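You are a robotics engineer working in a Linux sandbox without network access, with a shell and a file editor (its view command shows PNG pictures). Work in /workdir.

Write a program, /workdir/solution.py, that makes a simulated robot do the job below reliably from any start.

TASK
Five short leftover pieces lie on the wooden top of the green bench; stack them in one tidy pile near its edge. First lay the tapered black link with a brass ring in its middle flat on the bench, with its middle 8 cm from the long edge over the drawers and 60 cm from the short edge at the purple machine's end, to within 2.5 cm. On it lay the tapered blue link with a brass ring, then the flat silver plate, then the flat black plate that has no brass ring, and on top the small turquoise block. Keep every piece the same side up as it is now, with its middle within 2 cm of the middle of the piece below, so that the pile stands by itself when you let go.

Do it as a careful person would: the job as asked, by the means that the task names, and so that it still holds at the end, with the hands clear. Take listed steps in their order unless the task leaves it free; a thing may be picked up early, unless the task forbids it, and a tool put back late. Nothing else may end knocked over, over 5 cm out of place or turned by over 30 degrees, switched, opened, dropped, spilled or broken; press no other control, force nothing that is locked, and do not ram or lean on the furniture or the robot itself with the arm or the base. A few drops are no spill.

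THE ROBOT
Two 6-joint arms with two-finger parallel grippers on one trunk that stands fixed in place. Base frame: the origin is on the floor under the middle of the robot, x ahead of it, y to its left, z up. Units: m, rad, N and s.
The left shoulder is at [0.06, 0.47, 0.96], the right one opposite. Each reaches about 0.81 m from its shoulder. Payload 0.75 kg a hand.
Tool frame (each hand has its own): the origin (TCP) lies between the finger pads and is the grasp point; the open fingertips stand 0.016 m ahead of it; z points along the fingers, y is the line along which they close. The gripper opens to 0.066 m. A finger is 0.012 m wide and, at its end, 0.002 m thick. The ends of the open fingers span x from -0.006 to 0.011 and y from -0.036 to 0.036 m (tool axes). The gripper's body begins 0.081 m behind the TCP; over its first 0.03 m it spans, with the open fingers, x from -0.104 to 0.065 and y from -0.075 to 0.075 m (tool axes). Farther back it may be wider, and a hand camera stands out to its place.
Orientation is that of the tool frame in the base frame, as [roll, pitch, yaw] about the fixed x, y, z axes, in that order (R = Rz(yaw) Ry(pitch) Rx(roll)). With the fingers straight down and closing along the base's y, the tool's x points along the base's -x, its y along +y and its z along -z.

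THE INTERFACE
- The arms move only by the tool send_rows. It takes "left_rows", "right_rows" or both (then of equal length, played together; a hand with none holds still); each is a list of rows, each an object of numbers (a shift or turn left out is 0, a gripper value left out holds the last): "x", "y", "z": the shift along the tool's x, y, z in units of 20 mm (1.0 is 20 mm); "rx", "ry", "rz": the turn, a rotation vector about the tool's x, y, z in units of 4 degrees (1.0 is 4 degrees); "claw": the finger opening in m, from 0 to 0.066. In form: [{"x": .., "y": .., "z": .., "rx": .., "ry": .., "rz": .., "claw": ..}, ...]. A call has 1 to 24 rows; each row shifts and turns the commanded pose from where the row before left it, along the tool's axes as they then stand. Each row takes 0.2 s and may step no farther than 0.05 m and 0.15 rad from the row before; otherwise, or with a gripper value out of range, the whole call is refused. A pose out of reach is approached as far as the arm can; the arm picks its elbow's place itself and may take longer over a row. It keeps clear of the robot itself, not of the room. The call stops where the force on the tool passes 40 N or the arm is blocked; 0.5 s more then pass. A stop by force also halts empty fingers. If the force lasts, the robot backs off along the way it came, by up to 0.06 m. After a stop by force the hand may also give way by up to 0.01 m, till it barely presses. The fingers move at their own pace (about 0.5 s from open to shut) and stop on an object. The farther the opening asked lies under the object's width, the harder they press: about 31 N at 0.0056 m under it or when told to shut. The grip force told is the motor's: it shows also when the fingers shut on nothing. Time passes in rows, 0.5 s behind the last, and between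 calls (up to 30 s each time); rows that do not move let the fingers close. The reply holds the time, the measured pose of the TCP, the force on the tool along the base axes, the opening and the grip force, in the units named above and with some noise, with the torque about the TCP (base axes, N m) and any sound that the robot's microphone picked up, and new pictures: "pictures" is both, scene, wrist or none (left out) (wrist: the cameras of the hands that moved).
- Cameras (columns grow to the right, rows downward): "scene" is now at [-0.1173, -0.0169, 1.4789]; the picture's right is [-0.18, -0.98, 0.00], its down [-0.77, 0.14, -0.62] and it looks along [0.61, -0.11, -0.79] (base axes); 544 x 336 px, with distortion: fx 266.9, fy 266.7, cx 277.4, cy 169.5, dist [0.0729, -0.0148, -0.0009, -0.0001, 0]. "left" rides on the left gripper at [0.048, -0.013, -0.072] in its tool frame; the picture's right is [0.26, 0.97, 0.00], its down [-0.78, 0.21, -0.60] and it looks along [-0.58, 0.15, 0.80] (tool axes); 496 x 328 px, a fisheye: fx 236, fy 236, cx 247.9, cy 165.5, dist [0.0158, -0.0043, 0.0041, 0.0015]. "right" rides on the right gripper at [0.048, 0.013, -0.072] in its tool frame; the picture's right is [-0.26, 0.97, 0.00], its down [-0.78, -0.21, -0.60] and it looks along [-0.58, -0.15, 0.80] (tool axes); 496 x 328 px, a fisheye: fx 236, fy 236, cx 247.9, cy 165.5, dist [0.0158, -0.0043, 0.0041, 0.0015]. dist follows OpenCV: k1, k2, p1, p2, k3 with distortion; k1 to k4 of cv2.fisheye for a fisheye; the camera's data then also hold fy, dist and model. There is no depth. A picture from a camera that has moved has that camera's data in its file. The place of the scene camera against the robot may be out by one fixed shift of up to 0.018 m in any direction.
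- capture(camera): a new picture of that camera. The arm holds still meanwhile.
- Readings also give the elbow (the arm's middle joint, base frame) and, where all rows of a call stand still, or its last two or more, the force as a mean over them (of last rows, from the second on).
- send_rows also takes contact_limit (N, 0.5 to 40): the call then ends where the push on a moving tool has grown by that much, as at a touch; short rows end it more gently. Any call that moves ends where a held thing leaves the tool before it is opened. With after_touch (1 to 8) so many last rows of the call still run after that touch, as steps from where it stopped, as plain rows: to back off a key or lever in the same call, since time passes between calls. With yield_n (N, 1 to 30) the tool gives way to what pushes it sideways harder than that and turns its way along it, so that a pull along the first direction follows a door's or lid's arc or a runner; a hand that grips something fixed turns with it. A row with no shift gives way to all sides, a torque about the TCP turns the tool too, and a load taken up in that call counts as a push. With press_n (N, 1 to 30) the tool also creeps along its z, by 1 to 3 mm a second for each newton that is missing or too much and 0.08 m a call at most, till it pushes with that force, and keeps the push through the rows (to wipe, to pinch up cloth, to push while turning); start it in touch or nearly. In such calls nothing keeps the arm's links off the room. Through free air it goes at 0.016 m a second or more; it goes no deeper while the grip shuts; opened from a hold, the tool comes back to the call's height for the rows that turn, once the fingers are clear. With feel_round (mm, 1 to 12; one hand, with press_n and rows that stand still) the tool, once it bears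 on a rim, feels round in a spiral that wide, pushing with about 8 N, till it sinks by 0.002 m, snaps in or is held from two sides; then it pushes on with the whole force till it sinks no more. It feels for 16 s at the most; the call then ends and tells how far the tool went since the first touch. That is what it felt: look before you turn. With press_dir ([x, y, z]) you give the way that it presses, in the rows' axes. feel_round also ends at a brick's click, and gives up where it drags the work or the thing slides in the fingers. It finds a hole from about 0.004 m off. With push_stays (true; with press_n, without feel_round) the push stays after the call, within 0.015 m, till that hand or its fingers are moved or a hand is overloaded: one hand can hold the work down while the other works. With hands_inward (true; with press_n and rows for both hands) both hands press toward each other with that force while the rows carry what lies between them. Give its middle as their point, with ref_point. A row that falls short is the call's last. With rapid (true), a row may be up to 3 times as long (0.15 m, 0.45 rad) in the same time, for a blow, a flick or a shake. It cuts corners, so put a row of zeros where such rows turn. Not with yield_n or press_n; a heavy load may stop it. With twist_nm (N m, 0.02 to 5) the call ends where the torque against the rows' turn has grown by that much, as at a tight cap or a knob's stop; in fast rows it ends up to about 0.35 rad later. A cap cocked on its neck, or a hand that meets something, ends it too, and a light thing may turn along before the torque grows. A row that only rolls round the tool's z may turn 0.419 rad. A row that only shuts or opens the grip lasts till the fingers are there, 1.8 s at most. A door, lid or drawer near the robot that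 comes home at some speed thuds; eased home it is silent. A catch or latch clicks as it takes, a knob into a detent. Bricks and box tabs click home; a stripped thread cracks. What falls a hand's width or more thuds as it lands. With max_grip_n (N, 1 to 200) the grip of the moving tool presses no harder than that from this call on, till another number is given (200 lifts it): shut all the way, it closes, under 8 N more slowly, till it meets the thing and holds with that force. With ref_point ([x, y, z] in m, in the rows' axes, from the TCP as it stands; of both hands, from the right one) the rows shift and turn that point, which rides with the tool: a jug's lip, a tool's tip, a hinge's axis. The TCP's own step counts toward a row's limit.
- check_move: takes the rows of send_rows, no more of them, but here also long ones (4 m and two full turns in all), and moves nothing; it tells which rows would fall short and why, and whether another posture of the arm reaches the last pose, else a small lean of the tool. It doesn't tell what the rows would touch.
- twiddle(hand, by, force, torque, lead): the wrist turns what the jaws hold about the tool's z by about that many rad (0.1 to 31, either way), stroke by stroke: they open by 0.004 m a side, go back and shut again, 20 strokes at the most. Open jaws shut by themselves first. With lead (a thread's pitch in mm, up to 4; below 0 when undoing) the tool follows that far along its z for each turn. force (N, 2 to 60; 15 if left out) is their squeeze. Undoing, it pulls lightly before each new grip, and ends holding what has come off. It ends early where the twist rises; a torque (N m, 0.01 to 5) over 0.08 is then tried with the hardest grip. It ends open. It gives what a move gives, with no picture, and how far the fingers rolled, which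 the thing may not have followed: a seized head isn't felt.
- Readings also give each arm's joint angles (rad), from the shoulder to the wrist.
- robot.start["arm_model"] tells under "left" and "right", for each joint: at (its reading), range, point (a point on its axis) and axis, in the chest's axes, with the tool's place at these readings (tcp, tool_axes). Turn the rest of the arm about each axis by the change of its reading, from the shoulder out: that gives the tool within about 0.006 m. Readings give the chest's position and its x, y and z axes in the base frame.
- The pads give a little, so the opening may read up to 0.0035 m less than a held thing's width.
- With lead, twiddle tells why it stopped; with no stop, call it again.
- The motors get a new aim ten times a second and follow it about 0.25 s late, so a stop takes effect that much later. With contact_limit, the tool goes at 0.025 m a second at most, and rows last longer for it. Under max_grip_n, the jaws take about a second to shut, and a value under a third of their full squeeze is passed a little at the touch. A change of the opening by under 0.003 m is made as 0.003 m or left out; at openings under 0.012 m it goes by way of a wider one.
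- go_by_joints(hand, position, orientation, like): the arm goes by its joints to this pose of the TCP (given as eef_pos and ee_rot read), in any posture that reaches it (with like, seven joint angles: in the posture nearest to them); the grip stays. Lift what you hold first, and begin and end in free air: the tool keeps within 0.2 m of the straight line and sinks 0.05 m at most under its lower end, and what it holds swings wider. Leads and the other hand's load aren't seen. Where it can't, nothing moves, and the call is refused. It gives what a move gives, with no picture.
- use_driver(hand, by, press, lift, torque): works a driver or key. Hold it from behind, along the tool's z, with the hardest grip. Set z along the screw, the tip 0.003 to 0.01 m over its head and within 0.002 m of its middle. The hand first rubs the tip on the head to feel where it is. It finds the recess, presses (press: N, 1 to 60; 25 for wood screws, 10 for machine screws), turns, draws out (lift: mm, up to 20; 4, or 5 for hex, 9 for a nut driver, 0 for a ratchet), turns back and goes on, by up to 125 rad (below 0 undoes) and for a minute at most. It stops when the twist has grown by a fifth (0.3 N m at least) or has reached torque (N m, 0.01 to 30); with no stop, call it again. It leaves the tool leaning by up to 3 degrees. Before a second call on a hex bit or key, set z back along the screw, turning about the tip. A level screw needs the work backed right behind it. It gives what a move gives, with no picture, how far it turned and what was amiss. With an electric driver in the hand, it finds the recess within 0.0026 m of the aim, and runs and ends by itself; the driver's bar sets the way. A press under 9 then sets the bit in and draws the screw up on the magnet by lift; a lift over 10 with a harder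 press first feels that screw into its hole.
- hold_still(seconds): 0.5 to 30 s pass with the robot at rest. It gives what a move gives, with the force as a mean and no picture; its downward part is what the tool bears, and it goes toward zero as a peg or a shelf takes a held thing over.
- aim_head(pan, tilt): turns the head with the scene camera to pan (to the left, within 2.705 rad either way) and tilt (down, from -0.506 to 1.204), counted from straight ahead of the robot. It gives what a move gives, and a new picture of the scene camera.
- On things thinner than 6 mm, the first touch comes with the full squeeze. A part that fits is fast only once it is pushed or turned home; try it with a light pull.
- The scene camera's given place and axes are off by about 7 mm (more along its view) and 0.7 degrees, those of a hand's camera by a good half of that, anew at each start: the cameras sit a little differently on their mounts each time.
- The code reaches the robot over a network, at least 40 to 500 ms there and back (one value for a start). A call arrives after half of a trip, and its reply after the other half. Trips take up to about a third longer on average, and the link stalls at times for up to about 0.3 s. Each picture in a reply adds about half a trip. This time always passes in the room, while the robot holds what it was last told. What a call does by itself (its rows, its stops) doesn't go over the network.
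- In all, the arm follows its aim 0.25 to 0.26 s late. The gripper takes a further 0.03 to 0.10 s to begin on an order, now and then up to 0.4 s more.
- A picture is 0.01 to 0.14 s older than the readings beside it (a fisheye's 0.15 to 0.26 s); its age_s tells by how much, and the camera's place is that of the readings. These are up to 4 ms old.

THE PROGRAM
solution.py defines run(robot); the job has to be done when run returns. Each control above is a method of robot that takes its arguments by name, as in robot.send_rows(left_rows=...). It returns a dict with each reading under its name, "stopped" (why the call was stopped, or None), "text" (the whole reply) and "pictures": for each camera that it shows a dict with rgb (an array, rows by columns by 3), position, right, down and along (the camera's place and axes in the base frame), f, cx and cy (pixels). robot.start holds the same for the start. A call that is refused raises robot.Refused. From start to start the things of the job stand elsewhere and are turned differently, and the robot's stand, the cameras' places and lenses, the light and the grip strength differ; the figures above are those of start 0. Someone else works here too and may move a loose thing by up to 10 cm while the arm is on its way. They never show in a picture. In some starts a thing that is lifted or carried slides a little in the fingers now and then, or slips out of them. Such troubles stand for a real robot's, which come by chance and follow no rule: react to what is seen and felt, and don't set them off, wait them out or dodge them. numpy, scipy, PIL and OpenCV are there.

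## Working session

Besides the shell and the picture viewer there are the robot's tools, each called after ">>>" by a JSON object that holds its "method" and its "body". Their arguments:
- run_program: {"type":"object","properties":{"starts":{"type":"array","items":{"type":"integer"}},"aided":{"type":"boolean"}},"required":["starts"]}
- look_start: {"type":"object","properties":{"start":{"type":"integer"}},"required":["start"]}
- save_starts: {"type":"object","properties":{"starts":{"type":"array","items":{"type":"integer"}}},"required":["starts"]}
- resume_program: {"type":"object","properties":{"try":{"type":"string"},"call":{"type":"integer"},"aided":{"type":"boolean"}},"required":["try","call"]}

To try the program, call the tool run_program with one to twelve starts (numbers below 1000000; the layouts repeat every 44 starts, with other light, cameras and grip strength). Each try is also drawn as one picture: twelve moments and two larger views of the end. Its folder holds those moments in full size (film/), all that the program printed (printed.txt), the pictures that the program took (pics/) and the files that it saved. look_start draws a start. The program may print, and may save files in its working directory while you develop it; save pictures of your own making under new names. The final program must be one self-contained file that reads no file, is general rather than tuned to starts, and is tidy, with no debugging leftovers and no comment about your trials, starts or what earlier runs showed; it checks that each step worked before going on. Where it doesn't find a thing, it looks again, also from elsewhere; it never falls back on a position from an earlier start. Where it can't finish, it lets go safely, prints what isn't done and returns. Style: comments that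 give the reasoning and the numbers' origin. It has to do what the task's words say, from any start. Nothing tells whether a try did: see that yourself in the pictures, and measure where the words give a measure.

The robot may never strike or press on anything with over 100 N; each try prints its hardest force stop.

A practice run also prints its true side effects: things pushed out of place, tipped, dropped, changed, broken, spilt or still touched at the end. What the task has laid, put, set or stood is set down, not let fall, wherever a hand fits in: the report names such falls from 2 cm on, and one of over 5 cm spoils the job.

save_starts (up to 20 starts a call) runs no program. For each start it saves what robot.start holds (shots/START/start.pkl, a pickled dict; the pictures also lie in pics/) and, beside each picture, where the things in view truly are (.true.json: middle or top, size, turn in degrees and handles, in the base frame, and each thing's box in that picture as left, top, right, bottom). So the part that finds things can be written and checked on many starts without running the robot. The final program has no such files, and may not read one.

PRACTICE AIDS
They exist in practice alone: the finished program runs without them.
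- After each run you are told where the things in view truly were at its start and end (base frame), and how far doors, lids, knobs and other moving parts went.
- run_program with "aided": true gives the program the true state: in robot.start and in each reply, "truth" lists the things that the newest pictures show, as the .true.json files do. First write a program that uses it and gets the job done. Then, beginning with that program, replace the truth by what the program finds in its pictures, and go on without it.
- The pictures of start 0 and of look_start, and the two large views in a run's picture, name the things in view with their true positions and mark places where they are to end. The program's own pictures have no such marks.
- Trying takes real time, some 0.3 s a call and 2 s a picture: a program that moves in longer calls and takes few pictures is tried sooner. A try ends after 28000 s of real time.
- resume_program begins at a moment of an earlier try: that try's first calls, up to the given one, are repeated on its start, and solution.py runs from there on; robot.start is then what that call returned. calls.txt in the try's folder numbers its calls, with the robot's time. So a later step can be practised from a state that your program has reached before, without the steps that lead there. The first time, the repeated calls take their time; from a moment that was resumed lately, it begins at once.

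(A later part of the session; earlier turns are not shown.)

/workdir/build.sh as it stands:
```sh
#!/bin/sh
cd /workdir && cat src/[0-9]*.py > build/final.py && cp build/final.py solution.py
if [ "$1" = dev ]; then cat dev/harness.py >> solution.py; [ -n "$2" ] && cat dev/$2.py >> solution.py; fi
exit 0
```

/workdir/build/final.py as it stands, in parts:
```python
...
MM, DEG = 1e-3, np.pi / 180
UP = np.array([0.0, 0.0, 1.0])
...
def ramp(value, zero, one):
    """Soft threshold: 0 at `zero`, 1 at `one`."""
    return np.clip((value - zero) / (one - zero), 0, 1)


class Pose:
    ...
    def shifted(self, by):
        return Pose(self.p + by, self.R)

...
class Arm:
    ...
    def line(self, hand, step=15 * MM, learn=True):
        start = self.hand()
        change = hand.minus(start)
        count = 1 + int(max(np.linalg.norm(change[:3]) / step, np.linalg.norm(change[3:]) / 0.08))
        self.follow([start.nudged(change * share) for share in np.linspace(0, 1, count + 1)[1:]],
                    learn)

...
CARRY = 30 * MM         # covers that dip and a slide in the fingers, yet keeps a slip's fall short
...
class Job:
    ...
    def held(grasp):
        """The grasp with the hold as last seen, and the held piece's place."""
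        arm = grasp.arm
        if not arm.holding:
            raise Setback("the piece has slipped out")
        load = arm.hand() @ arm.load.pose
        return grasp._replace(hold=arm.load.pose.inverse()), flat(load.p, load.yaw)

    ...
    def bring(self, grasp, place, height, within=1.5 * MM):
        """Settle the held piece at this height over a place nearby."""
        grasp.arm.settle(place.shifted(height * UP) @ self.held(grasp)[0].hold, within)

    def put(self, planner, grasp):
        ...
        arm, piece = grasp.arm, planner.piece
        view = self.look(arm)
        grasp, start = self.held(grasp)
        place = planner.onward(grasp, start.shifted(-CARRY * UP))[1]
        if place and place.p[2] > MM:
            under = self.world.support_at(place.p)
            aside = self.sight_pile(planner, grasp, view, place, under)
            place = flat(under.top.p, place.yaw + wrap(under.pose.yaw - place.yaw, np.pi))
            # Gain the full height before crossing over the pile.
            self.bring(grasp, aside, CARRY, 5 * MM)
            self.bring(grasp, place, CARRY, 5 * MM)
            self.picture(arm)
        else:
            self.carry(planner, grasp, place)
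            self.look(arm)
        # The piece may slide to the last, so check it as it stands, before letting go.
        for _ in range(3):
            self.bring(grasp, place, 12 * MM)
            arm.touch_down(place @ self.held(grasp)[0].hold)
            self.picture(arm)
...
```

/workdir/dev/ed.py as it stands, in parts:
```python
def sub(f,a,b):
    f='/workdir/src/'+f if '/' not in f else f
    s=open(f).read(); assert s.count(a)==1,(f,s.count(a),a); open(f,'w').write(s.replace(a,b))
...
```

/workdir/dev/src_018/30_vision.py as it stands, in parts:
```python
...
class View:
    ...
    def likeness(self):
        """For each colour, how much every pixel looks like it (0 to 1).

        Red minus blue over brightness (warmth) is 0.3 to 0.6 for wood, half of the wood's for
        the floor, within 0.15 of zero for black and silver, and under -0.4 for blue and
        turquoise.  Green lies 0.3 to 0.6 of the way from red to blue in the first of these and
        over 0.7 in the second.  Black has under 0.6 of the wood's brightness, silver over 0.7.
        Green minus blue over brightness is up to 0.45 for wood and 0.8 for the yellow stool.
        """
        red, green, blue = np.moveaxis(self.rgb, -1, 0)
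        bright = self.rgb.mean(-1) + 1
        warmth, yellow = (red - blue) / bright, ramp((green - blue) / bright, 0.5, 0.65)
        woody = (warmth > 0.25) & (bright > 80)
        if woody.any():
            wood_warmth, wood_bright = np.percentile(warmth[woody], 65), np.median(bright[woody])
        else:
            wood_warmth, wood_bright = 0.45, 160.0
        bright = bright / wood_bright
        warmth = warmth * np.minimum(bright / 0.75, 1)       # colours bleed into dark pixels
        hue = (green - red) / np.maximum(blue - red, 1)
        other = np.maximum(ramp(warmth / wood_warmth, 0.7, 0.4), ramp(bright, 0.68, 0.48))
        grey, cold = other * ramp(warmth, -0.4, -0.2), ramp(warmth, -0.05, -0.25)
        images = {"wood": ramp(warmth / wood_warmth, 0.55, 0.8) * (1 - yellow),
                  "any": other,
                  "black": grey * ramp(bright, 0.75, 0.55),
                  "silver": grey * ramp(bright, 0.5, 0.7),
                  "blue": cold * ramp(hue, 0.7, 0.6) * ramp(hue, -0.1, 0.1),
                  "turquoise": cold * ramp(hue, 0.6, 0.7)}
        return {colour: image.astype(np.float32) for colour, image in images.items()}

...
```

View /workdir/pics/a.png

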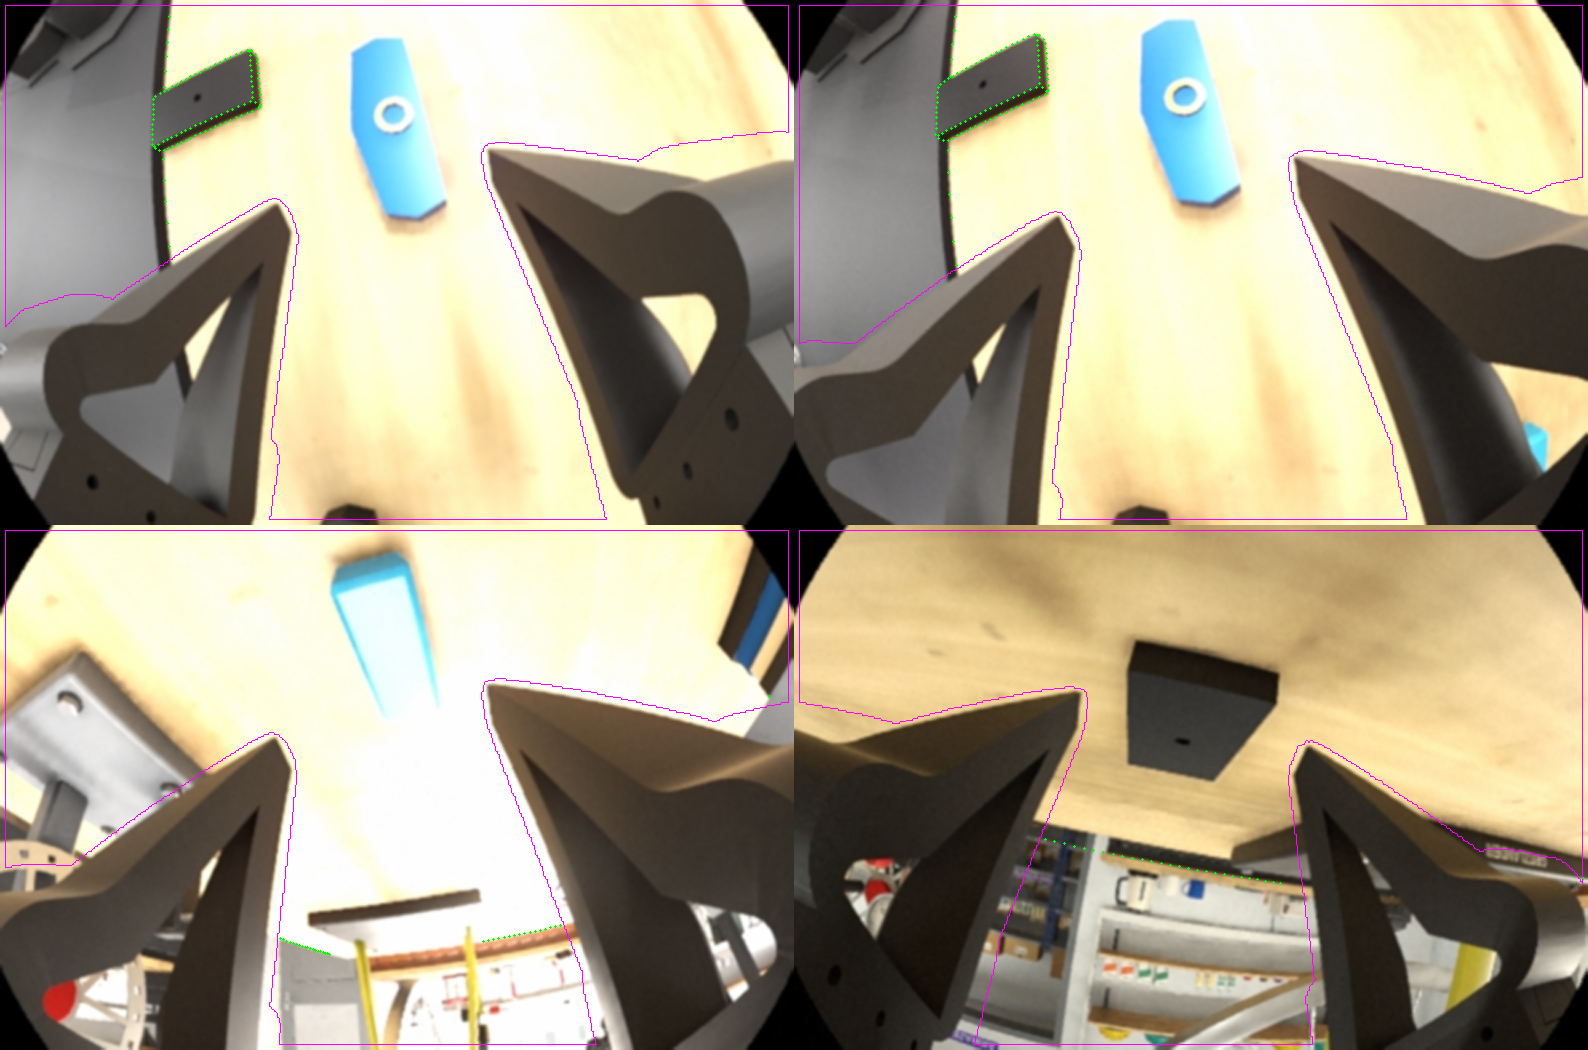

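```bash
cd /workdir && export PYTHONPATH=$PYTHONPATH:dev && python - <<'EOF'
from ed import sub
v='src/30_vision.py'
sub(v,"""                  "blue": cold * ramp(hue, 0.7, 0.6) * ramp(hue, -0.1, 0.1),
""","""                  "blue": cold * np.maximum(ramp(hue, 0.7, 0.6), clipped) * ramp(hue, -0.1, 0.1),
""")
sub(v,"""        hue = (green - red) / np.maximum(blue - red, 1)
""","""        hue = (green - red) / np.maximum(blue - red, 1)
        clipped = ramp(blue, 240, 250)                       # overexposed, blue turns turquoise
""")
EOF
./build.sh dev; cat dev/t_one.py; python dev/t_one.py 018_start183:131 018_start193:55 | cut -c1-200
```

```text
from snap import *
f=EdgeFit.__init__
def g(self,view,camera,bodies,reaches,starts=(),*a,**k):
    f(self,view,camera,bodies,reaches,starts,*a,**k); st=dict(starts)
    if 'v' in sys.argv or len(reaches)!=5 or reaches[0]!=5 or 1:
        print('   fit',reaches[0],len(reaches),'merit %.0f strain %.0f'%(self.merit,self.camera_strain),'cam',self.pose(camera).minus(camera.pose)*[1e3,1e3,1e3,57,57,57],
          ' | '.join('%s%s>%s %.0f'%('T'*(b.solid is LINK_TURNED),st[b][[0,1,5]]*[1e3,1e3,57],self.state[self.slots[b]][[0,1,5]]*[1e3,1e3,57],self.support[b]*100) if b in st else 'bench %.0f'%(self.support[b]*100) for b in bodies))
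EdgeFit.__init__=g
s0=World._sight
def s1(w,view,camera,piece,guesses,*a,**k): print(' ',piece.name,['%.2f/%.2f'%g[1:] for g in guesses]); return s0(w,view,camera,piece,guesses,*a,**k)
World._sight=s1
ims=[]
for a in sys.argv[1:]:
    run,c=a.split(':'); s=[s for s in snaps(run) if s['call']==int(c)][0]; w,v,cam,arm=restore(s); print(a)
    seen=w.track(v,cam); print([p.name for p in seen])
    th=[(p.solid,p.pose) for p in w.lying()]
    ims.append(cv2.resize(drawfit(v,cam.pose,[(p.solid,p.pose) for p in w.uncovered()]+[(BENCH,Pose())],1.5,FIXTURES+th),(744,492)))
while len(ims)%2: ims.append(ims[0]*0)
cv2.imwrite('pics/a.png',np.vstack([np.hstack(ims[i:i+2]) for i in range(0,len(ims),2)])[...,::-1])
018_start183:131
  black plate ['0.93/1.00', '0.93/1.00']
   fit 5 5 merit 54 strain 2 cam [-8.1  5.1  0.  -1.  -1.4 -0.1] [ 6. -8.  0.]>[ 7.8 -4.8  1.6] 100
   fit 5 5 merit 29 strain 0 cam [ 1.6  3.6 -2.3 -0.9  0.6  1.1] [0. 0. 0.]>[-0.6 -2.6  3.1] 57
   fit 5 5 merit 21 strain 0 cam [ 1.5  4.8  2.7  0.3 -0.3  0.3] [-6.  -8.2  0. ]>[ 0.1 -1.9  2.1] 50
   fit 5 5 merit 36 strain 4 cam [-1.5  2.9 10.2 -1.3  3.1  2.6] [ 0.  -8.1  0. ]>[-2.8 -1.4  4.3] 81
   fit 5 5 merit 54 strain 2 cam [-8.1  5.1 -0.  -1.  -1.4 -0.1] [12.  -7.9  0. ]>[ 7.8 -4.9  1.6] 100
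   fit 5 5 merit 29 strain 2 cam [-13.8   4.2   2.5  -0.6  -0.3   0. ] [18.  -7.8  0. ]>[ 9.2 -4.1  1.8] 65
   fit 5 3 merit 53 strain 3 cam [-15.3   9.9   0.4  -0.6  -1.3  -0.6] [ 6. -8.  0.]>[ 0.6 -0.3  1.1] 100
   fit [2.5, 8] 5 merit 13 strain 4 cam [-15.3   9.9  -0.2  -0.8  -1.5  -0.4] [ 0.6 -0.3  1.1]>[ 0.7 -0.3  1.2] 100 | bench 87
['black plate']
018_start193:55
  blue link ['0.52/1.00', '0.47/1.00', '0.52/1.00', '0.52/1.00']
   fit 5 5 merit 50 strain 0 cam [-1.   0.8  1.9 -0.2  0.   0.2] [ 1. -6.  0.]>[-0.3 -5.7  0.4] 100
   fit 5 5 merit 15 strain 1 cam [-1.4  1.   2.3  0.6  1.1 -0.3] T[ 5. -5. -0.]>[ 1.  -1.  -1.9] 42
   fit 5 5 merit 49 strain 0 cam [-1.   0.7  2.  -0.2  0.   0.2] [0. 0. 0.]>[-0.4 -5.9  0.4] 100
   fit 5 5 merit 12 strain 0 cam [-0.7  0.3  3.4  0.4 -0.   0. ] T[ 0.  0. -0.]>[1.9 0.5 2.1] 30
   fit 5 5 merit 27 strain 0 cam [-1.3  2.2  0.4 -0.2 -0.6  0.4] [  1. -18.   0.]>[  1.3 -11.4   1.9] 65
   fit 5 5 merit 36 strain 1 cam [-1.6  1.  -0.6 -0.8  0.5  0.3] [  1. -12.   0.]>[ -1.9 -10.3   0.9] 76
   fit 5 5 merit 50 strain 0 cam [-1.   0.8  1.9 -0.2  0.1  0.2] [ 1. -0.  0.]>[-0.4 -5.9  0.4] 100
   fit 5 5 merit 50 strain 0 cam [-1.   0.8  1.9 -0.2  0.   0.2] [1. 6. 0.]>[-0.4 -5.8  0.4] 100
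  black plate ['0.76/1.00', '0.76/1.00']
   fit 5 5 merit 54 strain 1 cam [-0.3  0.9  3.7  0.2 -1.4  0.4] [ 1. -7.  0.]>[ 3.1 -3.9  1.1] 95
   fit 5 5 merit 55 strain 1 cam [-0.4  0.9  3.8  0.1 -1.4  0.4] [0. 0. 0.]>[ 3.  -4.   1.1] 95
   fit 5 5 merit 34 strain 1 cam [ 2.  -0.7  2.2 -0.1  0.1 -0.5] [-12.  -0.   0.]>[-5.9 -3.3 -0.9] 61
   fit 5 5 merit 55 strain 1 cam [-0.3  0.9  3.7  0.1 -1.4  0.4] [-6. -0.  0.]>[ 3. -4.  1.] 95
   fit 5 5 merit 55 strain 1 cam [-0.4  0.9  3.7  0.1 -1.3  0.4] [6. 0. 0.]>[ 3.  -4.   1.1] 95
   fit 5 5 merit 42 strain 0 cam [-1.6  0.6  2.6 -0.2  0.1  0.2] [12.  0.  0.]>[ 1.9 -3.8 -0.1] 78
   fit 5 3 merit 96 strain 1 cam [-2.5  4.8  1.4  0.1 -0.7  0.2] [ 1. -0.  0.]>[ 0.4 -0.7  0.5] 93 | [0. 0. 0.]>[-0.2 -0.3  0.5] 96
   fit [2.5, 2.5, 8] 5 merit 20 strain 1 cam [-2.   4.2  1.2  0.1 -0.2 -0.3] [ 0.4 -0.7  0.5]>[ 0.2 -1.5 -0.1] 100 | [-0.2 -0.3  0.5]>[-0.2  0.4 -0.2] 96 | bench 55
['blue link', 'black plate']
```

View /workdir/pics/a.png

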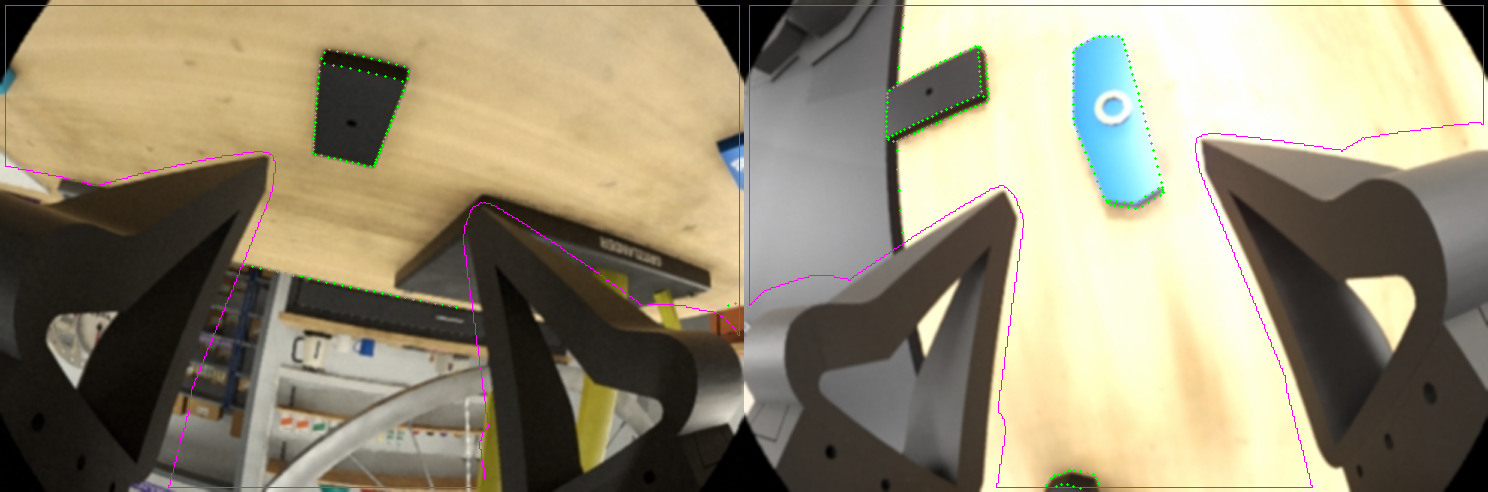

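```bash
cd /workdir && export PYTHONPATH=$PYTHONPATH:dev && python - <<'EOF'
from ed import sub
j='src/70_job.py'
sub(j,"""            # Gain the full height before crossing over the pile.
            self.bring(grasp, aside, CARRY, 5 * MM)
            self.bring(grasp, place, CARRY, 5 * MM)
""","""            # Gain the full height, then cross the pile's edge at the usual carrying pace.
            self.bring(grasp, aside, CARRY, 5 * MM)
            arm.line(place.shifted(CARRY * UP) @ self.held(grasp)[0].hold, step=25 * MM)
""")
EOF
./build.sh dev && awk 'length>100' build/final.py; rm -rf dev/src_019; cp -r src dev/src_019
```

```text
(no output)
```

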